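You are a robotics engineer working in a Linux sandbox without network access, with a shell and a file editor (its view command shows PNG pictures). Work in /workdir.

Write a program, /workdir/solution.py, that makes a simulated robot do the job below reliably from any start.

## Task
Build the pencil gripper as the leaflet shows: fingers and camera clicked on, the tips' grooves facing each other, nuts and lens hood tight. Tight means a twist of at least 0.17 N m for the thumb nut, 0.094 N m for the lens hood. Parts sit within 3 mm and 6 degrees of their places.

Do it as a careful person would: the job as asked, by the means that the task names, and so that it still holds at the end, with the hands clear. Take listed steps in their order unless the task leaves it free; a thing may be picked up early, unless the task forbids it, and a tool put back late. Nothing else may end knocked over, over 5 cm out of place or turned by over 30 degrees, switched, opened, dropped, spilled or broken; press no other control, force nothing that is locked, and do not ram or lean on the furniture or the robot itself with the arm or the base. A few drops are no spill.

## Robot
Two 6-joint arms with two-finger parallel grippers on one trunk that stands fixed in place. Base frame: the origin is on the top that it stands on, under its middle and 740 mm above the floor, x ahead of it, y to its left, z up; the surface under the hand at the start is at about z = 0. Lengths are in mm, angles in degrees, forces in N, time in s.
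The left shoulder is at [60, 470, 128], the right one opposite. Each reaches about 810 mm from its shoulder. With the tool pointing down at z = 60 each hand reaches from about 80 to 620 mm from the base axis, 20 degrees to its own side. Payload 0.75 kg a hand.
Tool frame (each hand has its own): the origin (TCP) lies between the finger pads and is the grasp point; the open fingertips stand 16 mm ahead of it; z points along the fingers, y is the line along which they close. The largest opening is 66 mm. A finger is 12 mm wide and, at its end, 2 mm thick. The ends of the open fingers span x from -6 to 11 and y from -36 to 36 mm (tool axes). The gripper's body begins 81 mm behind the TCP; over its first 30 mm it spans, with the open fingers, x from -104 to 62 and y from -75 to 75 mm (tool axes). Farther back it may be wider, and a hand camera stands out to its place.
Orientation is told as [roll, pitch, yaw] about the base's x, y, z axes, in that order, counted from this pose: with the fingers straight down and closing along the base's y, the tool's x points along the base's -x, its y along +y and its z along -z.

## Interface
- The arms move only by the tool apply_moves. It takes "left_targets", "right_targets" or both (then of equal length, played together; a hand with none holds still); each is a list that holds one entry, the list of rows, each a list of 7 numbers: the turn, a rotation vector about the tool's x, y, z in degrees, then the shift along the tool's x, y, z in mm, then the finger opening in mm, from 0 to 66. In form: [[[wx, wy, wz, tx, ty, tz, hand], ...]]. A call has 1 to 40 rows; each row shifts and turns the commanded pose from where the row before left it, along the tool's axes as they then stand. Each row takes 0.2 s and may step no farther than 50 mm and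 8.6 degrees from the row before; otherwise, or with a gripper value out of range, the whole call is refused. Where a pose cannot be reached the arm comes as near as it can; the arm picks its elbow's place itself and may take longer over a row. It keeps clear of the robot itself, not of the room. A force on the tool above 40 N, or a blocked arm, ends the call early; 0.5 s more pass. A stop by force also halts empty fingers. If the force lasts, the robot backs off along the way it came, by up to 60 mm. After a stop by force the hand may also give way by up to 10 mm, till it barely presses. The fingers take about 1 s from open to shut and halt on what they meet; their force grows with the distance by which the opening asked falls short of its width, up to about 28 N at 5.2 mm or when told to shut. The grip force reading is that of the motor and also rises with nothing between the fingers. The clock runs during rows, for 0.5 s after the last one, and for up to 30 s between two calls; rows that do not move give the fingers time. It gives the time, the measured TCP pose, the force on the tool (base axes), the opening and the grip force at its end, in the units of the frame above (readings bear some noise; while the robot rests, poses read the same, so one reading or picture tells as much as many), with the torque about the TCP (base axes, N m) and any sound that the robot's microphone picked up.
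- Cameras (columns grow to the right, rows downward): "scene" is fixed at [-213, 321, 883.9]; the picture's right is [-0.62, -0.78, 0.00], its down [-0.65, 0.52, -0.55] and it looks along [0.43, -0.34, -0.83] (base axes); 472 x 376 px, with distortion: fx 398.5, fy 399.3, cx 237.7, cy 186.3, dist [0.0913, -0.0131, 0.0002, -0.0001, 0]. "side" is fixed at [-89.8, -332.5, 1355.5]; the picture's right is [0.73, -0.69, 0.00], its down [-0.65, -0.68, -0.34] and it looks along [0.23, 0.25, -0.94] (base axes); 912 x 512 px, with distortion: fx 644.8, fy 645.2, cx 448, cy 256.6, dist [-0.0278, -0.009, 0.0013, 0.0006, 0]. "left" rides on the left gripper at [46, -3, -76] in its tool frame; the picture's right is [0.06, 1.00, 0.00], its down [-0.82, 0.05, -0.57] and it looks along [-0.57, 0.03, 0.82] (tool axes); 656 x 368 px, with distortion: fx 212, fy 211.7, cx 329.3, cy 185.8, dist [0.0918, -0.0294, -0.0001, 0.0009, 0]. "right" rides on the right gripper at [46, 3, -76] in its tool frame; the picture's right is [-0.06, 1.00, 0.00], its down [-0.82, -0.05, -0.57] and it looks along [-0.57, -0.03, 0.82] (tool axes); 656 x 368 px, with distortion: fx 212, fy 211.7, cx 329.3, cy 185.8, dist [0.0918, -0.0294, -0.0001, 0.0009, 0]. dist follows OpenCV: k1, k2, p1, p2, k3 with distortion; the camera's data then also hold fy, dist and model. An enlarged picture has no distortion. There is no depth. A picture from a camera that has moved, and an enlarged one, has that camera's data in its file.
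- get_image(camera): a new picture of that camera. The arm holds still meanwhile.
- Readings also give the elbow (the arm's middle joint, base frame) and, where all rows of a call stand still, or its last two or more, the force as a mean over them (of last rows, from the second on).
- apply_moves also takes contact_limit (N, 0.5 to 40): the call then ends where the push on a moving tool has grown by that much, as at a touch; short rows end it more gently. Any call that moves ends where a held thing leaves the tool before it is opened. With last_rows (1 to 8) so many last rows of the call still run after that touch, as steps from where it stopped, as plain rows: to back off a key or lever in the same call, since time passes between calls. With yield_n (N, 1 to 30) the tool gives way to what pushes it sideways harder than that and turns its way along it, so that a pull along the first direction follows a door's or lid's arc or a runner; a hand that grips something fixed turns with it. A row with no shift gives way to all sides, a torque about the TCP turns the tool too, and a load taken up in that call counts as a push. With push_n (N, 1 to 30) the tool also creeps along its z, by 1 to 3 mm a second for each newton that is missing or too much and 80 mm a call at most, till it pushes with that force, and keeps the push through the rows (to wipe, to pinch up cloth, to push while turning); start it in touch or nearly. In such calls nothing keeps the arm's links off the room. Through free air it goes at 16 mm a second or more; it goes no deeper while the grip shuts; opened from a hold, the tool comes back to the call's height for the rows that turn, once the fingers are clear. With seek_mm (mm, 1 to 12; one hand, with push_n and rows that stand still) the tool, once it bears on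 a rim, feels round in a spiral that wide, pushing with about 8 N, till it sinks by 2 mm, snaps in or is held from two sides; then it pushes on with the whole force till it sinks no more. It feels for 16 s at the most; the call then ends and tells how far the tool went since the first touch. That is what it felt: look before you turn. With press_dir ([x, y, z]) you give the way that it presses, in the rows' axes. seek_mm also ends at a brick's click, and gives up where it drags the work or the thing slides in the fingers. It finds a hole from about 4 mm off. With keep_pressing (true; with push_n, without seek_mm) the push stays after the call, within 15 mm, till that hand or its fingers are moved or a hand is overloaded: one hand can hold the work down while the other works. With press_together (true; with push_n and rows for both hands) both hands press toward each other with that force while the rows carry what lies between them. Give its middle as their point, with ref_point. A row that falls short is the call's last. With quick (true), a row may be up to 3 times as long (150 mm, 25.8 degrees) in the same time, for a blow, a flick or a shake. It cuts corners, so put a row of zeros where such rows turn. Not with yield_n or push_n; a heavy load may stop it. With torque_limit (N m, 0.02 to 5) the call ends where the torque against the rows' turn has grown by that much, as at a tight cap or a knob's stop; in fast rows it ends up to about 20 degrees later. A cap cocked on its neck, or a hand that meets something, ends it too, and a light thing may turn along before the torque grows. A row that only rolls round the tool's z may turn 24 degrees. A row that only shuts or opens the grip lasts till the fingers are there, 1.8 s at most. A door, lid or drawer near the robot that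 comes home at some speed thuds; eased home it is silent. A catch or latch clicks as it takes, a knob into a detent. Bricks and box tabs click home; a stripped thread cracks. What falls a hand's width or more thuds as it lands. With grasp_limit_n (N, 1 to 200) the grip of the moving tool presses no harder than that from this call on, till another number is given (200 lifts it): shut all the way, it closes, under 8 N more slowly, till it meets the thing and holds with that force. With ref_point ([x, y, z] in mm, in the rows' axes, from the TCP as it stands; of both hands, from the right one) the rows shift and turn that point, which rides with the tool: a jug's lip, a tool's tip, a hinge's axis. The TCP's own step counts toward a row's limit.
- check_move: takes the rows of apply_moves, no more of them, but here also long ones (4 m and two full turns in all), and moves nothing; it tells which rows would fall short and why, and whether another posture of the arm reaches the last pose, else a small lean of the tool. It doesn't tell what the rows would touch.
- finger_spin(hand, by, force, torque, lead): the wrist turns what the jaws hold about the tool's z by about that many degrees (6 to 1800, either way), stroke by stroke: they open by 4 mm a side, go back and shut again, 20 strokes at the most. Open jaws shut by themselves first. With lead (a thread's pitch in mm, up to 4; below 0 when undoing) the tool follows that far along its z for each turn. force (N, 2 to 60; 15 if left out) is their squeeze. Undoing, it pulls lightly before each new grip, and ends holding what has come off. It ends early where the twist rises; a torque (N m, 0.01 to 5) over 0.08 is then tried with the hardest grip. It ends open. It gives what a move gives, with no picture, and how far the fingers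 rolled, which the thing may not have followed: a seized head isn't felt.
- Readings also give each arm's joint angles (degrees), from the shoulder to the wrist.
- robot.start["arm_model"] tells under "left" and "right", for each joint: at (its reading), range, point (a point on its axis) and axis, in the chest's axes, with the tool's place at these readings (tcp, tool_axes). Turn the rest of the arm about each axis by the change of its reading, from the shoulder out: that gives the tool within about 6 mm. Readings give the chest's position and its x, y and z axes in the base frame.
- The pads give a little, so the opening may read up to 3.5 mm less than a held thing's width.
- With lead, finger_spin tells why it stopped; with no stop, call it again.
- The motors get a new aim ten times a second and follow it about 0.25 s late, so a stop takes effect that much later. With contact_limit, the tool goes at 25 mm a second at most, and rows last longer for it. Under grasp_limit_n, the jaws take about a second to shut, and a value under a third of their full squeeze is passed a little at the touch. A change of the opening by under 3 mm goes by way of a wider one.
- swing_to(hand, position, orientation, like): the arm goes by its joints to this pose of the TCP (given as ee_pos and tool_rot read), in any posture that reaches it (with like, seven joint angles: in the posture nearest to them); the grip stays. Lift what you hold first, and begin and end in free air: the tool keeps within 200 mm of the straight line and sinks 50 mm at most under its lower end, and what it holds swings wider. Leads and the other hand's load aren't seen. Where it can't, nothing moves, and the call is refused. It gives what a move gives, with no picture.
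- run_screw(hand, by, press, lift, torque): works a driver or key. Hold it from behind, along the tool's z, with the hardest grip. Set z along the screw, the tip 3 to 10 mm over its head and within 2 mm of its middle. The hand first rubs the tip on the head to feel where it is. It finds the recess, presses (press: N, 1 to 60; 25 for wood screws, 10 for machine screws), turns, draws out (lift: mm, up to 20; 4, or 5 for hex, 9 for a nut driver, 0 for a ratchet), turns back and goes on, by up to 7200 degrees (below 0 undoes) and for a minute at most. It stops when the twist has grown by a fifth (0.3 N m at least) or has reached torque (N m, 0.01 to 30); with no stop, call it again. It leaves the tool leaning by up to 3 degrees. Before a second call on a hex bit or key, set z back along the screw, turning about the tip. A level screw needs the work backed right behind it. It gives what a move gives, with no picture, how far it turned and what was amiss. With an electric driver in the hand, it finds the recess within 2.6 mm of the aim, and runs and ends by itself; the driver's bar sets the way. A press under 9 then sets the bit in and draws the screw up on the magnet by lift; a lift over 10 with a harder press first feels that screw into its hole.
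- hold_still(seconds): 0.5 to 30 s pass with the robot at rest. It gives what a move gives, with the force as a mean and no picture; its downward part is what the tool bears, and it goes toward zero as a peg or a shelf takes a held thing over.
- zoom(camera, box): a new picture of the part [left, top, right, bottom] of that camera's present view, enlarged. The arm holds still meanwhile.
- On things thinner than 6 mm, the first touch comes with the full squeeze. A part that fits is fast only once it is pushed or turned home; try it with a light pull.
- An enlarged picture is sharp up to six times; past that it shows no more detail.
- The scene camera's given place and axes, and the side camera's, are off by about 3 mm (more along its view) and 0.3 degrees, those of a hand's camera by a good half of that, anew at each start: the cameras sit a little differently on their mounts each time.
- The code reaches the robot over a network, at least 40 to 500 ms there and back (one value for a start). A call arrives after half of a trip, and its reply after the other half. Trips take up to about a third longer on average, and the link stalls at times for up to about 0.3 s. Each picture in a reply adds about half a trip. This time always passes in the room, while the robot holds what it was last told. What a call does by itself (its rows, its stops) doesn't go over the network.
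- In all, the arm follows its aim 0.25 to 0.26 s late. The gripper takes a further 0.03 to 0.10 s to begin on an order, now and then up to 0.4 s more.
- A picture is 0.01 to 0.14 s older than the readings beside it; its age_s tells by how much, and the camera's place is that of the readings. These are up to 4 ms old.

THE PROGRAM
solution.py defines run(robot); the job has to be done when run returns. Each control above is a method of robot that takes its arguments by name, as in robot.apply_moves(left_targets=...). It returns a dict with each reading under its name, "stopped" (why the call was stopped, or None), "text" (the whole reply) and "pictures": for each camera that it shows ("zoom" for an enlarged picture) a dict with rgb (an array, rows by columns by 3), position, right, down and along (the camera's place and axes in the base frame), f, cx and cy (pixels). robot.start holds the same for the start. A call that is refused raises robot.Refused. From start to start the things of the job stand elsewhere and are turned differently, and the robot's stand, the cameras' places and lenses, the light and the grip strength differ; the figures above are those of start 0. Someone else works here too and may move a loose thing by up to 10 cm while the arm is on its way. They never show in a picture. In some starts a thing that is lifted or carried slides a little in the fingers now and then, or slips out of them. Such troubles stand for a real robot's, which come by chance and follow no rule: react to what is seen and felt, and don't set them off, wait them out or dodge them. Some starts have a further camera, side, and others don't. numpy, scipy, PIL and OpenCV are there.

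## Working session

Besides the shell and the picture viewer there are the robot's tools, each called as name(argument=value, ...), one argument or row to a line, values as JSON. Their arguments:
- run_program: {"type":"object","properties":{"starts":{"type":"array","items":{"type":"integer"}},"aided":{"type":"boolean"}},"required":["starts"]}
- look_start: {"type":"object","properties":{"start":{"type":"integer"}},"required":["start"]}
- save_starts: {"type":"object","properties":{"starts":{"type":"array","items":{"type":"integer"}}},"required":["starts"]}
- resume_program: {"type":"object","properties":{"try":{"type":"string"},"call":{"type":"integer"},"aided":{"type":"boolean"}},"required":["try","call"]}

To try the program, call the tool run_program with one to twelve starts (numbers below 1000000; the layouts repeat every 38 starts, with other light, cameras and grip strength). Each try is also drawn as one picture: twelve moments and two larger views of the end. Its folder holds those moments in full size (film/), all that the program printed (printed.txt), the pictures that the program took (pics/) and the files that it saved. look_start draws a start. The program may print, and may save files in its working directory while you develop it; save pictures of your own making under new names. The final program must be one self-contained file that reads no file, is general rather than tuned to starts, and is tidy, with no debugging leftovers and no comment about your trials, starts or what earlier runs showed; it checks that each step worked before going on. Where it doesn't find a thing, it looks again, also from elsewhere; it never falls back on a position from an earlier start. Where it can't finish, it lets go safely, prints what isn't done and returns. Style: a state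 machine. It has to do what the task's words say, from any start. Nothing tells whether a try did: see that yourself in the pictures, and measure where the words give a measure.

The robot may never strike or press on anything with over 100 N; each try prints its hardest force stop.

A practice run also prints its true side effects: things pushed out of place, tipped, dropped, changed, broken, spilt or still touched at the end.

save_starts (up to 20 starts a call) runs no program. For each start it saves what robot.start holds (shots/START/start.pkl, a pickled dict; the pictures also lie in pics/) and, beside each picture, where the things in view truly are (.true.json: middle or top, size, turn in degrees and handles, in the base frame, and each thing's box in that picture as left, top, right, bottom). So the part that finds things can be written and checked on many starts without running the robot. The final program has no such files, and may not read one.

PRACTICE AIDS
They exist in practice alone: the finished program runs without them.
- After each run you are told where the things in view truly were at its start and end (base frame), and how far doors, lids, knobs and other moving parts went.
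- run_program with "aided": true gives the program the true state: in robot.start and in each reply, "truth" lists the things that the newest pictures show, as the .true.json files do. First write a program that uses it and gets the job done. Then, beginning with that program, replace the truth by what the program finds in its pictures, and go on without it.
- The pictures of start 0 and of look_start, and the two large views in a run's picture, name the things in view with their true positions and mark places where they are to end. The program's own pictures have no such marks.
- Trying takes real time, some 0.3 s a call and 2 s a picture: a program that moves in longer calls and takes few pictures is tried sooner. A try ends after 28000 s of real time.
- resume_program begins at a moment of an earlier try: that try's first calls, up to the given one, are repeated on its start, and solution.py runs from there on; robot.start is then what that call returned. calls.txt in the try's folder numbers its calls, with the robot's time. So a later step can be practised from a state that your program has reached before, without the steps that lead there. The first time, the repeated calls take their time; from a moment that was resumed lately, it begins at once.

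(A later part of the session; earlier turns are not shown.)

```bash
cd /workdir/dev; cat p_arm.py p_frames.py; cat x_debug.py; cat tr.py
```

```text
from p_frames import *

# ---------------------------------------------------------------- arms

ELBOW, FOREARM, HAND = np.array([59.55, 0, 300]), 300.0, 199.85
UPPER, CRANK = norm(ELBOW), np.arctan2(ELBOW[0], ELBOW[2])
JOINT_RANGE = np.array([[-170, -100, 12, -170, 14, -171], [170, 68, 172, 170, 123, 171]])
JOINT_LAG = np.array([[-0.15, -2.2, -0.7, -0.3, -0.35, -0.25], [0.15, -0.2, 0.15, 0.3, 0.3, 0.25]])
LAG_RANGE = np.array([0.15, 0.9, 0.6, 0.25, 0.3, 0.25])
JOINT_SCATTER = np.array([0.08, 0.17, 0.25, 0.15, 0.15, 0.15])
WIDEST = 66.0


def linkage(sign, joints):
    """The tool's pose from the shoulder, and the twist of each joint."""
    q = np.asarray(joints) * DEG
    waist = rot((0, 0, sign * q[0]))
    elbow, forearm = waist @ rot((0, q[1], 0)) @ ELBOW, waist @ rot((0, q[1] + q[2], 0))
    wrist, rolled = elbow + FOREARM * forearm[:, 2], forearm @ rot((0, 0, sign * q[3]))
    tool = rolled @ rot((0, q[4], 0)) @ rot((0, 0, sign * q[5]))
    axes = np.array([(0, 0, sign), waist[:, 1], waist[:, 1], sign * forearm[:, 2], rolled[:, 1], sign * tool[:, 2]])
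    points = np.array([np.zeros(3), np.zeros(3), elbow, wrist, wrist, wrist])
    return pose(wrist + HAND * tool[:, 2], tool), np.c_[np.cross(points, axes), axes].T


def solve_joints(sign, T):
    """The joints that bring the tool to T from the shoulder, or None beyond the arm's length."""
    wrist = T[:3, 3] - HAND * T[:3, 2]
    span, bearing = norm(wrist), np.arctan2(wrist[1], wrist[0])
    if not 20 < span < UPPER + FOREARM:
        return None
    lift = np.arctan2(norm(wrist[:2]), wrist[2]) - np.arccos((UPPER ** 2 + span ** 2 - FOREARM ** 2) / (2 * UPPER * span))
    bend = np.arccos((span ** 2 - UPPER ** 2 - FOREARM ** 2) / (2 * UPPER * FOREARM))
    M = (rot((0, 0, bearing)) @ rot((0, lift + bend, 0))).T @ T[:3, :3]
    return np.array([sign * bearing, lift - CRANK, bend + CRANK, sign * np.arctan2(M[1, 2], M[0, 2]),
                     np.arccos(np.clip(M[2, 2], -1, 1)), sign * np.arctan2(M[2, 1], -M[2, 0])]) / DEG


class Links(Frame):
    """The tool from the shoulder. Its errors are the offsets of the joints' readings."""

    def __init__(self, estimate, parent, sign):
        self.sign, self.read, self.offsets = sign, np.zeros(6), np.zeros(6)
        super().__init__(estimate, parent, np.eye(4), np.diag(np.array([1.2, 1.0, 1.0, 2.0, 2.0, 4.0]) * DEG) ** 2)

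    def own_motion(self):
        return adjoint(self.parent.pose()) @ self.twists

    def correct(self, twist):
        self.offsets = self.offsets + twist / DEG
        self.local, self.twists = linkage(self.sign, self.read + self.offsets)


class Arm:
    """Moves one arm to true poses, making up for the errors of its readings and the friction of its joints."""

    def __init__(self, link, estimate, side):
        self.link, self.estimate, self.side = link, estimate, side
        self.sign = 1 if side == 'right' else -1
        self.shoulder = at(60, -470 * self.sign, 128.2)
        self.stand = Frame(estimate, None, self.shoulder, spread(2.5, 0.35))
        self.links = Links(estimate, self.stand, self.sign)
        self.tool = Frame(estimate, self.links, np.eye(4), spread(0.25, 0.07))
        self.lag, self.opening = JOINT_LAG.copy(), WIDEST
        self.update(link.robot.start)
        self.command = self.read_pose(self.joints + self.lag.mean(0))
        mount = inv(self.read_pose(self.joints)) @ Picture(link.robot.start['pictures'][side]).read
        self.mount, self.camera = mount, Frame(estimate, self.tool, mount, spread([1.3, 1.3, 2.5], 0.15))
        self.last_look, self.unsure = self.tool.pose(), True

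    def read_pose(self, joints):
        return self.shoulder @ linkage(self.sign, joints)[0]

    def update(self, reply):
        """Takes the readings; the pose read sharpens the rounded joint angles."""
        q = np.delete(reply[self.side + '_joint angles'], 2)
        turn = Rotation.from_euler('xyz', reply[self.side + '_tool_rot'], degrees=True).as_matrix()
        T, twists = linkage(self.sign, q)
        scale = 1 / np.r_[[0.1] * 3, [0.05 * DEG] * 3]
        J = scale[:, None] * (adjoint(inv(T)) @ twists) * DEG
        miss = scale * twist_between(self.shoulder @ T, pose(reply[self.side + '_ee_pos'], turn) @ DOWN)
        self.joints = self.links.read = q + np.linalg.solve(J.T @ J + np.eye(6) / 0.035 ** 2, J.T @ miss)
        self.links.correct(np.zeros(6))
        self.width = reply[self.side + '_gripper_width']
        self.force = np.array(reply.get(self.side + '_mean force', reply[self.side + '_contact_force']))
        self.twist = reply[self.side + '_wrist_torque'][2]

    def age(self):
        """What a look taught about the play of the arm holds only near the pose of that look."""
        moved = twist_between(self.last_look, self.tool.pose())
        kept = np.exp(-norm(moved[:3]) / 150 - norm(moved[3:]) / (60 * DEG))
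        slot, cov = self.tool.slot, self.estimate.cov
        self.tool.local = twisted(np.eye(4), kept * twist_between(np.eye(4), self.tool.local))
        cov[slot] *= kept
        cov[:, slot] *= kept
        self.tool.loosen((1 - kept ** 2) * spread(0.25, 0.07))
        self.links.loosen(np.eye(6) * (0.01 * DEG) ** 2)
        self.last_look = self.tool.pose()

    def pose(self):
        return self.tool.pose()

    def joints_for(self, T):
        q = solve_joints(self.sign, inv(self.stand.local) @ T @ inv(self.tool.local))
        if q is None:
            return None
        q = wrap(q - self.links.offsets)
        return q if (q > JOINT_RANGE[0]).all() and (q < JOINT_RANGE[1]).all() else None

    def pose_at(self, joints):
        return self.stand.local @ linkage(self.sign, joints + self.links.offsets)[0] @ self.tool.local

    def play(self, commands, opening=None, rest=1, **limits):
        """Commands these joint angles row by row."""
        self.opening = self.opening if opening is None else float(np.clip(opening, 0, WIDEST))
        rows = []
        for q in commands:
            goal = self.read_pose(q)
            whole = twist_between(self.command, goal)
            for left in range(int(max(norm(whole[:3]) / 48, norm(whole[3:]) / (8.3 * DEG))) + 1, 0, -1):
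                step = twist_between(self.command, goal) / left
                self.command = twisted(self.command, step)
                rows.append([*map(float, step[3:] / DEG), *map(float, step[:3]), self.opening])
        return self.send(rows, rest, **limits)

    def roll(self, to, pace, **limits):
        """Turns the last joint to this angle, by so many degrees a row; the others keep their command."""
        angle = float(to - self.joints[5]) * self.sign
        count = int(abs(angle) / pace) + 1
        self.command = self.command @ at(yaw=angle)
        return self.send([[0.0, 0.0, angle / count, 0.0, 0.0, 0.0, self.opening]] * count, 1, **limits)

    def send(self, rows, rest, **limits):
        rows = rows + [[0.0] * 6 + [self.opening]] * rest
        for first in range(0, len(rows), 40):
            reply = self.link.call('apply_moves', **{self.side + '_targets': [rows[first:first + 40]]}, **limits)
            if reply['stopped']:
                self.command, self.unsure = self.read_pose(self.joints), True
                return False
        return True

    def follow(self, path, opening=None, rest=1, free=True):
        """Leads the joints along the path, each commanded ahead by its lag in the way that it turns.
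        In free air it learns the lag of the joints that turn to the end."""
        before, lead, commands = self.joints, self.lag.mean(0), []
        closing = path[-1] - ([before] + path)[max(0, len(path) - 3)]
        for q in path:
            turning = abs(q - before) > 0.04
            lead = np.where(turning, np.where(q > before, self.lag[1], self.lag[0]), lead)
            before = np.where(turning, q, before)
            commands.append(q + lead)
        done = self.play(commands, opening, rest)
        if done and free and rest:
            self.learn_lag(path[-1], closing * (abs(closing) > 0.3))
        return done

    def learn_lag(self, goal, ways):
        self.lag[(ways > 0).astype(int), range(6)] += 0.35 * np.clip(goal - self.joints, -0.6, 0.6) * (ways != 0)
        self.lag = np.clip(self.lag, JOINT_LAG - LAG_RANGE, JOINT_LAG + LAG_RANGE)

    def paced(self, leg, pace):
        """Rows along a leg of joint angles, eased at both ends."""
        leg = np.array(leg)
        shifts = norm(np.diff([self.pose_at(q)[:3, 3] for q in leg], axis=0))
        along = np.r_[0, np.cumsum(np.maximum(shifts / pace, abs(np.diff(leg, axis=0)).max(1) / 6) + 1e-9)]
        t = np.linspace(0, 1, int(1.3 * along[-1]) + 2)[1:]
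        t = (t - 0.6 * np.sin(2 * np.pi * t) / (2 * np.pi)) * along[-1]
        return list(np.array([np.interp(t, along, column) for column in leg.T]).T)

    def glide(self, legs, pace, **how):
        return self.follow([q for leg in legs for q in self.paced(leg, pace)], **how)

    def move(self, goal, pace, **how):
        """A short, straight move."""
        here = self.pose()
        whole = twist_between(here, goal)
        leg = [self.joints_for(twisted(here, t * whole)) for t in np.linspace(0, 1, int(norm(whole[:3]) / 8) + 2)[1:]]
        if any(q is None for q in leg):
            raise Trouble('a pose is out of reach')
        return self.glide([[self.joints] + leg], pace, **how)

    def nudge(self, steps, free=True):
        """Turns some joints by these small steps while the others rest."""
        goal = self.joints + steps
        lead = np.where(steps == 0, self.lag.mean(0), np.where(steps > 0, self.lag[1], self.lag[0]))
        done = self.play([goal + lead], rest=2)
        if done and free:
            self.learn_lag(goal, steps)
        return done

    def dip(self, depth):
        """Lowers the tool by the shoulder alone, which keeps it best in line."""
        return self.nudge(np.eye(6)[1] * depth / -self.slopes(self.pose()[:3, 3])[2, 1], free=False)

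    def miss(self, goal, point):
        """How far the tool is from the goal at a point of the goal, in the base axes."""
        now = self.pose()
        held = carry(inv(goal), point)
        return np.r_[point - carry(now, held), Rotation.from_matrix(goal[:3, :3] @ now[:3, :3].T).as_rotvec() / DEG]

    def slopes(self, point):
        """How the point and the tool move for a degree of each joint."""
        J = adjoint(pose(-point)) @ self.links.own_motion()
        return np.r_[J[:3] * DEG, J[3:]]

    def offset(self, goal, point, tolerance, above):
        """How far, in tolerances, the tool is from where a dip of above mm would bring it to the goal,
        and how a degree of each joint changes that."""
        miss, J = self.miss(goal, point), self.slopes(carry(self.pose() @ inv(goal), point))
        after_dip = np.eye(6) - np.outer(J[:, 1] / J[2, 1] * (1, 1, 0, 1, 1, 1), np.eye(6)[2])
        return (after_dip @ miss + (0, 0, above, 0, 0, 0)) / tolerance, after_dip @ J / tolerance[:, None]

    def settle(self, goal, point, tolerance, above=0.0, tries=10):
        """Nudges as few joints as will do till the tool is within the tolerance (x, y, z, and degrees about them)."""
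        for attempt in range(tries):
            miss, J = self.offset(goal, point, np.array(tolerance), above)
            if max(norm(miss[:2]), abs(miss[2:]).max()) < 1 + 0.6 * attempt / tries:
                return attempt
            options = []
            for choice in range(1, 64):
                used = (choice >> np.arange(6)) % 2
                A = J * used
                steps = np.linalg.solve(A.T @ A + 0.05 * np.eye(6), A.T @ miss) * used
                left = miss - A @ steps
                options.append((norm(left[:2]) ** 2 + 0.6 * (left[2:] ** 4).sum() + 0.15 * ((A * JOINT_SCATTER) ** 2).sum(), steps))
            if not self.nudge(min(options, key=lambda option: option[0])[1]):
                raise Trouble('a move was stopped')
        return tries

    def grip(self, opening, **limits):
        """Opens or shuts the fingers while the joints rest."""
        self.play([self.joints + self.lag.mean(0)], rest=0)
        return self.play([], opening, rest=3, **limits)

    def reaches(self, T):
        """Whether the robot itself lets the tool go from here to T."""
        step = twist_between(self.command, self.read_pose(self.joints_for(T)))
        reply = self.link.call('check_move', **{self.side + '_targets': [[[*map(float, step[3:] / DEG), *map(float, step[:3]), self.opening]]]})
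        return self.side + ' hand would fall short' not in reply

    def resync(self):
        """After a stop or a spin the commanded pose is unknown; a swing in free air sets it anew."""
        T = self.read_pose(self.joints + self.lag.mean(0))
        angles = Rotation.from_matrix((T @ DOWN)[:3, :3]).as_euler('xyz', degrees=True)
        try:
            self.link.call('swing_to', hand=self.side, position=T[:3, 3].tolist(), orientation=angles.tolist(),
                           like=np.insert(self.joints, 2, 0).tolist())
            self.command, self.unsure = T, False
        except self.link.robot.Refused:
            pass


class Trouble(Exception):
    """A step that went wrong."""


class Link:
    """Passes calls to the robot and its readings to the arms."""

    def __init__(self, robot):
        self.robot, self.arms, self.clicks = robot, [], 0

    def call(self, name, **arguments):
        reply = getattr(self.robot, name)(**arguments)
        for arm in self.arms:
            if arm.side + '_joint angles' in reply:
                arm.update(reply)
        self.clicks += 'snap' in reply['text'] or 'click' in reply['text']
        return reply
from p_geom import *

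# ---------------------------------------------------------------- what is known of all poses

class Estimate:
    """One Kalman filter over the errors of all frames: arms, cameras and things."""

    def __init__(self):
        self.frames, self.cov = [], np.zeros((0, 0))

    def add(self, frame):
        self.frames.append(frame)
        self.cov = np.pad(self.cov, (0, 6))
        return slice(len(self.cov) - 6, len(self.cov))

    def slopes(self, viewer, frame):
        return adjoint(inv(frame.pose())) @ (frame.motion() - viewer.motion())

    def doubt(self, viewer, frame):
        H = self.slopes(viewer, frame)
        return H @ self.cov @ H.T

    def learn(self, viewer, frame, seen, info, pull, floor):
        """Takes in that the frame was seen at this pose from the viewer. floor is the least doubt of such a sight."""
        H, total = self.slopes(viewer, frame), np.zeros(len(self.cov))
        for _ in range(3):
            H = self.slopes(viewer, frame)
            miss = twist_between(inv(viewer.pose()) @ frame.pose(), seen) + H @ total
            gain = self.cov @ H.T @ np.linalg.inv(np.eye(6) + info @ (H @ self.cov @ H.T + floor))
            step = gain @ (info @ miss + pull) - total
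            for each in self.frames:
                each.correct(step[each.slot])
            total += step
        self.cov = self.cov - gain @ info @ H @ self.cov
        self.cov = (self.cov + self.cov.T) / 2


class Frame:
    """A pose in the axes of a parent frame."""

    def __init__(self, estimate, parent, local, doubt):
        self.estimate, self.slot = estimate, estimate.add(self)
        self.put(parent, local, doubt)

    def put(self, parent, local, doubt):
        self.parent, self.local = parent, local
        self.estimate.cov[self.slot] = self.estimate.cov[:, self.slot] = 0
        self.loosen(doubt)

    def loosen(self, doubt):
        self.estimate.cov[self.slot, self.slot] += doubt

    def pose(self):
        return self.local if self.parent is None else self.parent.pose() @ self.local

    def own_motion(self):
        return adjoint(self.pose())

    def motion(self):
        """The twist in the base axes that each error of the estimate gives this frame."""
        G = np.zeros((6, len(self.estimate.cov))) if self.parent is None else self.parent.motion()
        G[:, self.slot] += self.own_motion()
        return G

    def correct(self, twist):
        self.local = twisted(self.local, twist)
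from p_job import *
# dev only: trace to trace.txt and overlays to ov/
import os,time,pickle
np.set_printoptions(precision=2,suppress=True,linewidth=200)
_T=open('trace.txt','w');_N=[0,0,0.];_T0=time.process_time()
def say(*a): print(f'[{_N[0]}]',*a,file=_T,flush=True)
def tw(t): return np.r_[t[:3],t[3:]/DEG].round(2)
_call=Link.call
def call(self,name,**k):
    r=_call(self,name,**k);_N[0]+=1
    if name in('apply_moves','finger_spin','hold_still','swing_to'):
        s=k.get('hand') or ('left' if 'left_targets' in k else 'right');a=[x for x in self.arms if x.side==s][0]
        more=[l for l in r['text'].split('\n') if not l.startswith(('left','right','chest','t:','stops so far','chest'))]
        qc=solve_joints(a.sign,inv(a.shoulder)@a.command)
        say('    ',name[:5],s[0],len(k.get(s+'_targets',[[]])[0]),a.pose()[:3,3].round(1),'lag',None if qc is None else wrap(qc-a.joints).round(2),'F',a.force.round(1),'' if not any(t.parent is a.tool for t in _C[0].things) else 'h %.1f'%[t for t in _C[0].things if t.parent is a.tool][0].pose()[2,3],'Mz',r[s+'_wrist_torque'][2],'w',a.width,'g',r[s+'_grasp_force'],{x:v for x,v in k.items() if not x.endswith('targets') and name!='swing_to'} or '',*more)
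    return r
Link.call=call
def draw(picture,shape,T,screen,name,T0=None):
    im=(255*(picture.rgb/255.)**.7).astype(np.uint8)
    for X,c in((T0,(255,0,255)),(T,(0,255,255))):
        if X is None: continue
        pts=outline(shape,X,picture,screen,3 if X is T else 7)[0]
        for u,v in picture.project(carry(X,pts)).round().astype(int):
            if 0<=v<im.shape[0] and 0<=u<im.shape[1]: im[v,u]=c
    _N[1]+=1;cv2.imwrite(f'ov_{_N[0]:04d}_{_N[1]:03d}_{name.split()[-1]}.jpg',im[...,::-1],[1,92])
_refit=Eye.refit
def refit(self,picture,thing,*a):
    T0=thing.pose();c0=self.cell.estimate.cov[thing.slot,thing.slot].copy();f=_refit(self,picture,thing,*a)
    if abs(c0-self.cell.estimate.cov[thing.slot,thing.slot]).max()>0: say('  LOOSE fit',thing.kind.name,tw(twist_between(T0,self.frame.pose()@picture.turn@f.T)))
    return f
Eye.refit=refit
def logged(name):
    fn=getattr(Eye,name)
    def g(self,picture,thing,*a,fit=None):
        t=time.process_time();T0=inv(self.frame.pose()@picture.turn)@thing.pose();a=list(a)
        if a and isinstance(a[-1],Fit): fit=a.pop()
        f=fit or self.fit(picture,thing);sc=self.screen(picture,[thing]);r=fn(self,picture,thing,*a,fit=f)
        if picture.size[0]!=STRIP[0]:
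            say('  fit',self.name,thing.kind.name,'q %.2f n %d f %.0f'%(f.quality,f.count,picture.f),'moved',tw(twist_between(T0,f.T)),'score %.2f'%r+str(np.array(self.parts)) if name=='recognise' else '')
            draw(picture,thing.shape(),f.T,sc,thing.kind.name,T0)
        return r
    setattr(Eye,name,g)
logged('see');logged('recognise')
_scan=scan
def scan(eye,p,*a,**k):
    _scan(eye,p,*a,**k);im=(255*(p.rgb/255.)**.7).astype(np.uint8)
    for t in eye.cell.lying():
        X=inv(eye.frame.pose()@p.turn)@t.pose()
        for u,v in p.project(carry(X,outline(t.shape(),X,p,None,2)[0])).round().astype(int):
            if 0<=v<im.shape[0] and 0<=u<im.shape[1]: im[v,u]=(0,255,255)
    _N[1]+=1;cv2.imwrite(f'ov_{_N[0]:04d}_{_N[1]:03d}_pan.jpg',im[...,::-1],[1,92])
def groundmap(c):
    G=c.ground;im=np.dstack([np.minimum(G.height*3,255),G.bare*90,G.seen*90]).astype(np.uint8);im=cv2.resize(im,None,fx=2,fy=2,interpolation=0)
    for t in c.things: cv2.polylines(im,[((cv2.convexHull(carry(t.pose(),t.shape().corners())[:,:2].astype(np.float32))[:,0]-G.CORNER)/2)[:,::-1].astype(np.int32)],True,(255,255,255))
    cv2.imwrite(f'ground_{_N[0]:04d}.png',im[::-1,::-1][70:480,140:-140,::-1])
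def calib(a): say('  calib',a.side,a.links.offsets.round(2),tw(twist_between(a.shoulder,a.stand.local)),tw(twist_between(a.mount,a.camera.local)),tw(twist_between(np.eye(4),a.tool.local)))
_C=[None];_ci=Cell.__init__
def ci(self,robot): _C[0]=self;_ci(self,robot)
Cell.__init__=ci
def traced(name):
    f=getattr(Job,name)
    def g(self,*a):
        e=self.errand
        say('==',name,len(self.mounted),'cpu %.0f'%time.process_time(),*a)
        if name in('approach','grasp') or name=='carry' and e.take.opening is None: say('   plan',e.arm.side,e.part.kind.name,e.part.pose()[:3,3].round(),'tilt %.0f'%lean_of(e.part.pose()),'cost %.1f'%e.cost,'lean %.0f'%lean_of(e.hold.tool),'w',e.hold.width,'open',e.take.opening,e.put.opening,'yaw %.0f'%yaw_of(e.grasp_pose()@DOWN),'RELAY %s'%e.spot[:3,3].round() if e.spot is not None else '')
        if name in('insert','press','release','screw'): say('   part vs seat',tw(twist_between(self.place(),e.part.pose())),'in hand',tw(twist_between(inv(e.hold.tool),e.part.local)) if e.part.held else '')
        r=f(self,*a)
        if name=='verify' and e.part in self.mounted: say('   MOUNTED',e.part.kind.name,tw(twist_between(STEPS[len(self.mounted)-1].seat,e.part.local)),'base',self.base.pose()[:3,3],'%.2f'%yaw_of(self.base.pose()));calib(e.arm)
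        if name in('survey','search','calibrate'): say('   things',[(t.kind.name.split()[-1],*map(int,t.pose()[:2,3]),round(float(t.score),2)) for t in self.cell.lying()]);groundmap(self.cell)
        return r
    setattr(Job,name,g)
for n in 'survey search calibrate choose approach grasp carry rethink set_down align insert wiggle press screw run_down tighten release verify finish recover back_off report'.split(): traced(n)

KN={k.name:k for k in globals().copy().values() if isinstance(k,Kind)}
class P(pickle.Pickler):
    def persistent_id(s,o):
        if isinstance(o,Kind) and KN.get(o.name) is o: return o.name
        if o is _C[0].link.robot: return 'robot'
        if isinstance(o,type) and globals().get(o.__name__) is o: return 'class '+o.__name__
        if isinstance(o,Picture): return None
    def reducer_override(s,o):
        if type(o).__name__ in globals() and globals()[type(o).__name__] is type(o): return object.__new__,(type(o),),o.__dict__
        return NotImplemented
def load(f,robot):
    class U(pickle.Unpickler):
        def persistent_load(s,i): return robot if i=='robot' else globals()[i[6:]] if i.startswith('class ') else KN[i]
    return U(open(f,'rb')).load()
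_choose=Job.choose
def choose(self):
    for t in self.cell.things: t.relief=None
    try: P(open(f'state_{_N[0]}.pkl','wb')).dump(self)
    except Exception as x: say('no state',x)
    return _choose(self)
Job.choose=choose
_LOG=open('joints.txt','w');_play=Arm.play
def play(self,commands,opening=None,rest=1,**k):
    q0=self.joints;r=_play(self,commands,opening,rest,**k)
    if len(commands): print(_N[0],self.sign,len(commands),rest,*np.r_[q0,commands[max(0,len(commands)-4)],commands[-1],self.joints,self.force].round(3),file=_LOG,flush=True)
    return r
Arm.play=play
def resume(robot,f):
    j=load(f,robot);_C[0]=j.cell;_N[0]=int(f.split('_')[-1][:-4]);j.survey=j.choose;j.run()
# tr.py RUN [from] [to] [-v] : compact view of a trace
import sys,glob,re
v='-v' in sys.argv;a=[x for x in sys.argv[1:] if x!='-v']
d=glob.glob(f'/workdir/runs/{a[0]}')[0];lo=int(a[1]) if len(a)>1 else 0;hi=int(a[2]) if len(a)>2 else 1e9
st=''
for l in open(d+'/trace.txt'):
    m=re.match(r'\[(\d+)\]\s*(.*)',l)
    if not m: continue
    n,t=int(m[1]),re.sub(r' +',' ',m[2]).replace('[ ','[').replace(' ]',']')
    if t.startswith('=='): st=t.split()[1]
    if not lo<=n<=hi: continue
    if t.startswith(('apply','swing','finge','hold_')):
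        extra=re.search(r' g [-\d.]+ (.*)',t);extra=extra[1].strip() if extra else ''
        if not v:
            if st not in('insert','wiggle','press','tighten','screw') and not extra: continue
            t=re.sub(r'lag \[.*?\] ','',t);t=re.sub(r' Mz [-\d.]+','',t) if st not in('tighten','screw') else t;t=t.replace('apply ','')
    elif not v and (t.startswith('calib') or t.startswith('fit') and float(re.search(r' q ([\d.]+)',t)[1])>.6 or t.startswith('==') and st not in('insert','wiggle','recover','align','set_down')): continue
    print(n,t[:420])
```

```bash
cd /workdir/dev; cat p_geom.py; ls ../runs | tail -15
```

```text
import itertools

import numpy as np
import cv2
from scipy.spatial import ConvexHull
from scipy.spatial.transform import Rotation

# ---------------------------------------------------------------- poses
# A pose is a 4x4 matrix; a twist is (shift in mm, rotation vector in rad) in the pose's own axes.

DEG = np.pi / 180
DOWN = np.diag([-1.0, 1.0, -1.0, 1.0])


def pose(shift=(0, 0, 0), turn=None):
    T = np.eye(4)
    T[:3, 3] = shift
    if turn is not None:
        T[:3, :3] = turn
    return T


def rot(vector):
    return cv2.Rodrigues(np.asarray(vector, float))[0]


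def at(x=0.0, y=0.0, z=0.0, yaw=0.0):
    return pose((x, y, z), rot((0, 0, yaw * DEG)))


def pitched(angle):
    return pose(turn=rot((0, angle * DEG, 0)))


def inv(T):
    return pose(-T[:3, :3].T @ T[:3, 3], T[:3, :3].T)


def carry(T, points):
    return np.asarray(points, float) @ T[:3, :3].T + T[:3, 3]


def twisted(T, twist):
    return T @ pose(twist[:3], rot(twist[3:]))


def twist_between(A, B):
    D = inv(A) @ B
    return np.r_[D[:3, 3], Rotation.from_matrix(D[:3, :3]).as_rotvec()]


def adjoint(T):
    """Maps a twist in the axes of T to the same motion in the axes that T is given in."""
    R, (x, y, z) = T[:3, :3], T[:3, 3]
    return np.block([[R, np.array([[0, -z, y], [z, 0, -x], [-y, x, 0]]) @ R], [np.zeros((3, 3)), R]])


def yaw_of(T):
    return np.arctan2(T[1, 0], T[0, 0]) / DEG


def lean_of(T):
    return np.arccos(np.clip(abs(T[2, 2]), 0, 1)) / DEG


def wrap(angle, period=360.0):
    return (angle + period / 2) % period - period / 2


def norm(v):
    return np.linalg.norm(v, axis=-1)


def unit(v):
    return v / np.maximum(norm(v), 1e-12)[..., None]


def spread(shift, turn):
    """Covariance of a twist from standard deviations in mm and degrees."""
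    return np.diag(np.r_[np.ones(3) * shift, np.ones(3) * turn * DEG] ** 2)


# ---------------------------------------------------------------- shapes

def rect(w, d, x=0.0, y=0.0, corner=0.0):
    signs = ((1, 1), (-1, 1), (-1, -1), (1, -1))
    if not corner:
        return np.array([(x + a * w / 2, y + b * d / 2) for a, b in signs])
    arc = np.linspace(0, np.pi / 2, 6)
    return np.array([(x + a * (w / 2 - corner) + corner * np.cos(t), y + b * (d / 2 - corner) + corner * np.sin(t))
                     for i, (a, b) in enumerate(signs) for t in arc + i * np.pi / 2])


def disc(diameter, x=0.0, y=0.0, sides=24):
    t = np.arange(sides) * 2 * np.pi / sides
    return np.c_[np.cos(t), np.sin(t)] * diameter / 2 * (1 + 3.3 / sides ** 2) + (x, y)


def ring(outline, z):
    return np.c_[outline, np.full(len(outline), float(z))]


def prism(outline, low, high):
    return [ring(outline, low), ring(outline, high)]


def tenon(w, d, x, y, low, high, chamfer, taper):
    return prism(rect(w, d, x, y), low, high - taper) + [ring(rect(w - 2 * chamfer, d - 2 * chamfer, x, y), high)]


def pin(diameter, x, low, high, chamfer, taper):
    return prism(disc(diameter, x, 0, 16), low, high - taper) + [ring(disc(diameter - 2 * chamfer, x, 0, 16), high)]


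class Shape:
    """Flat faces, which hide what lies behind them, and the edges between them, which show in pictures."""

    def __init__(self, sides, owner, planes, tints, edges):
        self.sides = sides      # the faces' borders: start, end
        self.owner = owner      # the face of each side
        self.planes = planes    # for each face: a point and the normal
        self.tints = tints      # for each face: the name of its colour
        self.edges = edges      # start, end, the two faces' normals, (rounding, weight, 0)

    def __add__(self, other):
        return Shape(np.r_[self.sides, other.sides], np.r_[self.owner, other.owner + len(self.planes)],
                     np.r_[self.planes, other.planes], np.r_[self.tints, other.tints], np.r_[self.edges, other.edges])

    def __radd__(self, zero):
        return self

    def placed(self, T):
        R = T[:3, :3].T
        planes = np.stack([carry(T, self.planes[:, 0]), self.planes[:, 1] @ R], 1)
        edges = np.concatenate([carry(T, self.edges[:, :2]), self.edges[:, 2:4] @ R, self.edges[:, 4:]], 1)
        return Shape(carry(T, self.sides), self.owner, planes, self.tints, edges)

    def unmarked(self):
        return Shape(self.sides, self.owner, self.planes, self.tints, self.edges[:0])

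    def corners(self):
        return self.sides[:, 0]

    def cast(self, rays):
        """Depth and face first met by the rays (x, y, 1) from the origin."""
        depth, face = np.full(len(rays), np.inf), np.full(len(rays), -1)
        offset = (self.planes[:, 0] * self.planes[:, 1]).sum(1)
        usable = offset < 0
        usable[self.owner[self.sides[:, 0, 2] < 3]] = False
        sides, owner = self.sides[usable[self.owner]], self.owner[usable[self.owner]]
        a, b = (sides[:, k, :2] / sides[:, k, 2:] for k in (0, 1))
        order = np.argsort(rays[:, 1])
        first, last = np.sort(np.searchsorted(rays[order, 1], np.c_[a[:, 1], b[:, 1]]), axis=1).T
        count = last - first
        s = np.repeat(np.arange(len(a)), count)
        r = order[np.arange(len(s)) - np.repeat(np.cumsum(count) - count - first, count)]
        crossed = a[s, 0] + (rays[r, 1] - a[s, 1]) * (b[s, 0] - a[s, 0]) / (b[s, 1] - a[s, 1]) > rays[r, 0]
        pairs, times = np.unique(r[crossed] * len(offset) + owner[s[crossed]], return_counts=True)
        r, f = np.divmod(pairs[times % 2 == 1], len(offset))
        z = offset[f] / ((rays[r] * self.planes[f, 1, :2]).sum(1) + self.planes[f, 1, 2])
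        far_first = np.argsort(-z)
        depth[r[far_first]], face[r[far_first]] = z[far_first], f[far_first]
        return depth, face


def solid(rings, tint, holes=(), pockets=(), rounding=0.0, weight=1.0, foot=1.0, top=1.0):
    """A body through anticlockwise rings, with holes through it and pockets in its top.
    foot and top weigh the edges of its first and last ring."""
    sides, owner, planes, edges = [], [], [], []

    def face(loops, normal):
        for loop in loops:
            sides.append(np.stack([loop, np.roll(loop, -1, 0)], 1))
            owner.append(np.full(len(loop), len(planes)))
        planes.append([loops[0][0], normal])

    def edge(a, b, n1, n2, share):
        edges.append(np.stack([a, b, n1, n2, np.tile([rounding, weight * share, 0], (len(a), 1))], 1))

    def wall(wall_rings, sign, below):
        for low, high in zip(wall_rings, wall_rings[1:]):
            low2, high2 = np.roll(low, -1, 0), np.roll(high, -1, 0)
            normals = sign * unit(np.cross(high2 - low, high - low2))
            for quad, normal in zip(np.stack([low, low2, high2, high], 1), normals):
                face([quad], normal)
            edge(low, low2, np.broadcast_to(below, low.shape), normals, foot if low is wall_rings[0] else 1)
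            edge(low, high, np.roll(normals, 1, 0), normals, 1)
            below = normals
        edge(high, high2, normals, np.broadcast_to(up, low.shape), top)

    up = unit(np.cross(rings[-1], np.roll(rings[-1], -1, 0)).sum(0))
    face([rings[0]] + [h[0] for h in holes], -up)
    face([rings[-1]] + [h[-1] for h in (*holes, *pockets)], up)
    wall(rings, 1, -up)
    for hole in holes:
        wall(hole, -1, -up)
    for pocket in pockets:
        face([pocket[0]], up)
        wall(pocket, -1, up)
    edges = np.concatenate(edges)
    return Shape(np.concatenate(sides), np.concatenate(owner), np.array(planes),
                 np.array([tint] * len(planes), dtype='U8'), edges[edges[:, 4, 1] > 0])


# ---------------------------------------------------------------- pictures and edge fitting

class Picture:
    """An undistorted picture with its camera's pose as read."""

    def __init__(self, data):
        self.f, self.centre = data['f'], np.array([data['cx'], data['cy']]) - PIXEL_ORIGIN
        axes = np.array([data['right'], data['down'], data['along']]).T
        self.read = pose(data['position'], Rotation.from_matrix(axes).as_matrix())
        self.rgb = np.ascontiguousarray(data['rgb'])
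        self.size = np.array(self.rgb.shape[1::-1])
        if 'dist' in data:
            lens = np.array([[self.f, 0, self.centre[0]], [0, data['fy'], self.centre[1]], [0, 0, 1]])
            ideal = np.array([[self.f, 0, self.centre[0]], [0, self.f, self.centre[1]], [0, 0, 1]])
            grid = cv2.initUndistortRectifyMap(lens, np.array(data['dist'], float), None, ideal, tuple(self.size), cv2.CV_32FC1)
            self.rgb = cv2.remap(self.rgb, *grid, cv2.INTER_CUBIC, borderMode=cv2.BORDER_REPLICATE)
        self.tone = cv2.GaussianBlur(np.sqrt(self.rgb.astype(np.float32) + 6), (0, 0), 0.7)
        self.maps, self.table = {}, None

    def project(self, points):
        return points[..., :2] / np.maximum(points[..., 2:], 1e-3) * self.f + self.centre

    def rays(self, pixels):
        return (pixels - self.centre) / self.f

    def inside(self, pixels, margin=0):
        return ((pixels >= margin) & (pixels <= self.size - 1 - margin)).all(-1)

    def sample(self, pixels, image=None):
        grid = pixels.reshape(len(pixels), -1, 2).astype(np.float32)
        values = cv2.remap(self.tone if image is None else image, grid, None, cv2.INTER_LINEAR,
                           borderMode=cv2.BORDER_REPLICATE)
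        return values.reshape(pixels.shape[:-1] + (-1,))

    def coarse(self):
        return cv2.resize(self.rgb, tuple(self.size // COARSE), interpolation=cv2.INTER_AREA)

    def edge_maps(self, shrink):
        """How much each place of the shrunk picture looks like an edge, for eight directions."""
        if shrink not in self.maps:
            tone = cv2.resize(self.tone, None, fx=1 / shrink, fy=1 / shrink, interpolation=cv2.INTER_AREA)
            gx, gy = cv2.Scharr(tone, -1, 1, 0) / 32, cv2.Scharr(tone, -1, 0, 1) / 32
            xx, xy, yy = (gx * gx).sum(2), (gx * gy).sum(2), (gy * gy).sum(2)
            energy = xx + yy
            strength = energy / (energy + 0.03 * shrink)
            maps = []
            for t in np.arange(8) * np.pi / 8:
                c, s = float(np.cos(t)), float(np.sin(t))
                maps.append(strength * ((c * c * xx + 2 * c * s * xy + s * s * yy) / (energy + 1e-6)) ** 6)
            maps = np.array([cv2.GaussianBlur(cv2.dilate(m, np.ones((3, 3))), (0, 0), 0.8) for m in maps])
            self.maps[shrink] = np.pad(maps - 0.5 * maps.mean(0), ((0, 0), (1, 1), (1, 1)), constant_values=0.15)
        return self.maps[shrink]


PIXEL_ORIGIN, COARSE = 0.5, 3


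def outline(shape, T, picture, screen=None, spacing=6.0, margin=3):
    """Points on the edges of the shape that show when it lies at T before the camera and behind the screen:
    their places and directions in the shape's axes, their weights and the edges they lie on."""
    seen = shape.placed(T)
    a, b, n1, n2, extra = seen.edges.transpose(1, 0, 2)
    front1, front2 = (n1 * a).sum(1) < 0, (n2 * a).sum(1) < 0
    bend = (n1 * n2).sum(1)
    rim = front1 != front2
    shown = (rim | (front1 & front2 & (bend < 0.87))) & (np.minimum(a[:, 2], b[:, 2]) > 10)
    length = norm(picture.project(a) - picture.project(b)) * shown
    ends = np.cumsum(length)
    marks = np.arange(spacing / 2, ends[-1] if len(ends) else 0, spacing)
    e = np.searchsorted(ends, marks)
    t = (ends[e] - marks) / length[e]
    points = a[e] + (b - a)[e] * t[:, None]
    pixels = picture.project(points)
    keep = picture.inside(pixels, margin)
    e, t, points, pixels = e[keep], t[keep], points[keep], pixels[keep]
    keep = seen.cast(picture.rays(pixels))[0] > points[:, 2] - 0.15
    if screen is not None and len(e):
        around = pixels[:, None] + [[2, 2], [-2, 2], [2, -2], [-2, -2]]
        nearest = screen.cast(picture.rays(around.reshape(-1, 2)))[0].reshape(-1, 4).min(1)
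        keep &= nearest > points[:, 2] - 1.0 - 8 * points[:, 2] / picture.f
    e, t, points = e[keep], t[keep], points[keep]
    along, middle = unit(b - a)[e], unit(n1 + n2)[e]
    graze = unit(np.cross(along, points))
    graze *= np.sign((graze * middle).sum(1))[:, None]
    inward = middle * np.sqrt(2 / np.maximum(1 + bend[e], 0.2))[:, None]
    points = points + extra[e, :1] * (np.where(rim[e, None], graze, middle) - inward)
    return carry(inv(T), points), along @ T[:3, :3], extra[e, 1] * np.where(rim[e], 1.0, 0.6), (e, t)


def edge_normals(picture, T, points, along):
    pixels = picture.project(carry(T, points))
    tangent = unit(picture.project(carry(T, points + 0.01 * along)) - pixels)
    return pixels, tangent[:, ::-1] * (1, -1)


def edge_slopes(picture, T, points, normals):
    """How far each point moves across its edge in the picture for each component of a twist of T."""
    P = carry(T, points)
    d = np.c_[normals, -(normals * P[:, :2]).sum(1) / P[:, 2]] * (picture.f / P[:, 2:]) @ T[:3, :3]
    return np.c_[d, np.cross(points, d)]


def edges_across(picture, pixels, normals, reach):
    """The steps of colour along each normal: their distances in pixels and how clear they are."""
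    steps = np.arange(-reach - 2, reach + 3)
    tangent = normals[:, ::-1] * (1, -1)
    grid = (pixels[:, None, None] + normals[:, None, None] * steps[None, :, None, None]
            + tangent[:, None, None] * np.array([-2.0, 0, 2])[None, None, :, None])
    profile = picture.sample(grid).mean(2)
    slope = norm(profile[:, 2:] - profile[:, :-2]) / 2
    before, here, after = slope[:, :-2], slope[:, 1:-1], slope[:, 2:]
    peak = (here > before) & (here >= after)
    offset = steps[2:-2] + 0.5 * (before - after) / np.minimum(before - 2 * here + after, -1e-6) * peak
    clear = peak * here ** 4 / (here ** 4 + 0.14 ** 4) * np.minimum(1, 0.6 + 0.5 * here)
    return offset, clear


class Fit:
    """A fitted pose, the information that the pictures hold on it, and the share of its edges that they show."""

    def __init__(self, T, info, pull, quality, count):
        self.T, self.info, self.pull, self.quality, self.count = T, info, pull, quality, count


def refine(views, shape, T, expected, doubt, reach=8, spacing=6.0):
    """Fits the pose T of a shape to the edges in views of (picture, camera pose, screen before the shape),
    held to the expected pose with the covariance doubt."""
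    hold = np.linalg.inv(doubt)
    rounds = [(reach, (reach / 2, reach / 3, reach / 4, reach / 6))] * (reach > 4) + [(4, (1.6, 1.2, 0.9)), (3, (0.8, 0.7))]
    for far, blurs in rounds:
        found = []
        for picture, camera, screen in views:
            rel = inv(camera) @ T
            points, along, weight, _ = outline(shape, rel, picture, screen, spacing)
            if len(points):
                pixels, normals = edge_normals(picture, rel, points, along)
                offset, clear = edges_across(picture, pixels, normals, far)
                found.append((edge_slopes(picture, rel, points, normals), offset, clear, weight))
        if not found:
            return Fit(T, np.zeros((6, 6)), np.zeros(6), 0.0, 0)
        J, offset, clear, weight = map(np.concatenate, zip(*found))
        worth = weight / (0.5 ** 2 * max(3.0, len(J) / 40))
        pulled, x = twist_between(T, expected), np.zeros(6)
        for blur in np.repeat(blurs, 2):
            match = clear * np.exp(-0.5 * ((offset - (J @ x)[:, None]) / blur) ** 2)
            total = match.sum(1)
            aim = (match * offset).sum(1) / (total + 1e-9)
            w = worth * total / (total + 0.15) * min(1, (1.2 / blur) ** 2)
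            info = J.T @ (J * w[:, None])
            x = np.linalg.solve(info + hold, J.T @ (w * aim) + hold @ pulled)
        T = twisted(T, x)
    near = (clear * np.exp(-0.5 * ((offset - (J @ x)[:, None]) / 1.0) ** 2)).max(1)
    return Fit(T, info, J.T @ (w * (aim - J @ x)), float(near @ weight / weight.sum()), len(J))


def slide(picture, shape, T, radius, screen=None, shrink=3, count=2):
    """The best shifts of the shape's outline within the picture, up to radius pixels, as (score, shift)."""
    points, along, weight, _ = outline(shape, T, picture, screen, 2.5 * shrink, -radius)
    if len(points) < 8:
        return []
    pixels, normals = edge_normals(picture, T, points, along)
    r = int(radius / shrink) + 1
    bins = np.round(np.arctan2(normals[:, 1], normals[:, 0]) * 8 / np.pi).astype(int) % 8
    cells = np.round((pixels + 0.5) / shrink - 0.5).astype(int) + 1
    columns, rows = (np.arange(low - r, high + r + 1) for low, high in zip(cells.min(0), cells.max(0)))
    maps, cells = picture.edge_maps(shrink).take(rows, 1, mode='clip').take(columns, 2, mode='clip'), cells - cells.min(0)
    score = np.zeros((2 * r + 1, 2 * r + 1), np.float32)
    for k, (u, v), w in zip(bins, cells, weight / weight.sum()):
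        score += float(w) * maps[k, v:v + 2 * r + 1, u:u + 2 * r + 1]
    vs, us = np.nonzero(score >= cv2.dilate(score, np.ones((5, 5))))
    best = np.argsort(-score[vs, us])[:count]
    return [(float(score[vs[i], us[i]]), np.array([us[i] - r, vs[i] - r]) * float(shrink)) for i in best]


def shifted_in_view(picture, T, shift, centre):
    """The pose before the camera that moves the shape's centre by so many pixels at the same distance."""
    P = carry(T, centre)
    ray = np.r_[picture.rays(picture.project(P) + shift), 1]
    return pose(unit(ray) * norm(P) - P) @ T
022_start7
022_start8
022_start9
023_start1
023_start10
023_start11
023_start12
023_start2
023_start3
023_start4
023_start5
023_start6
023_start7
023_start8
023_start9
```

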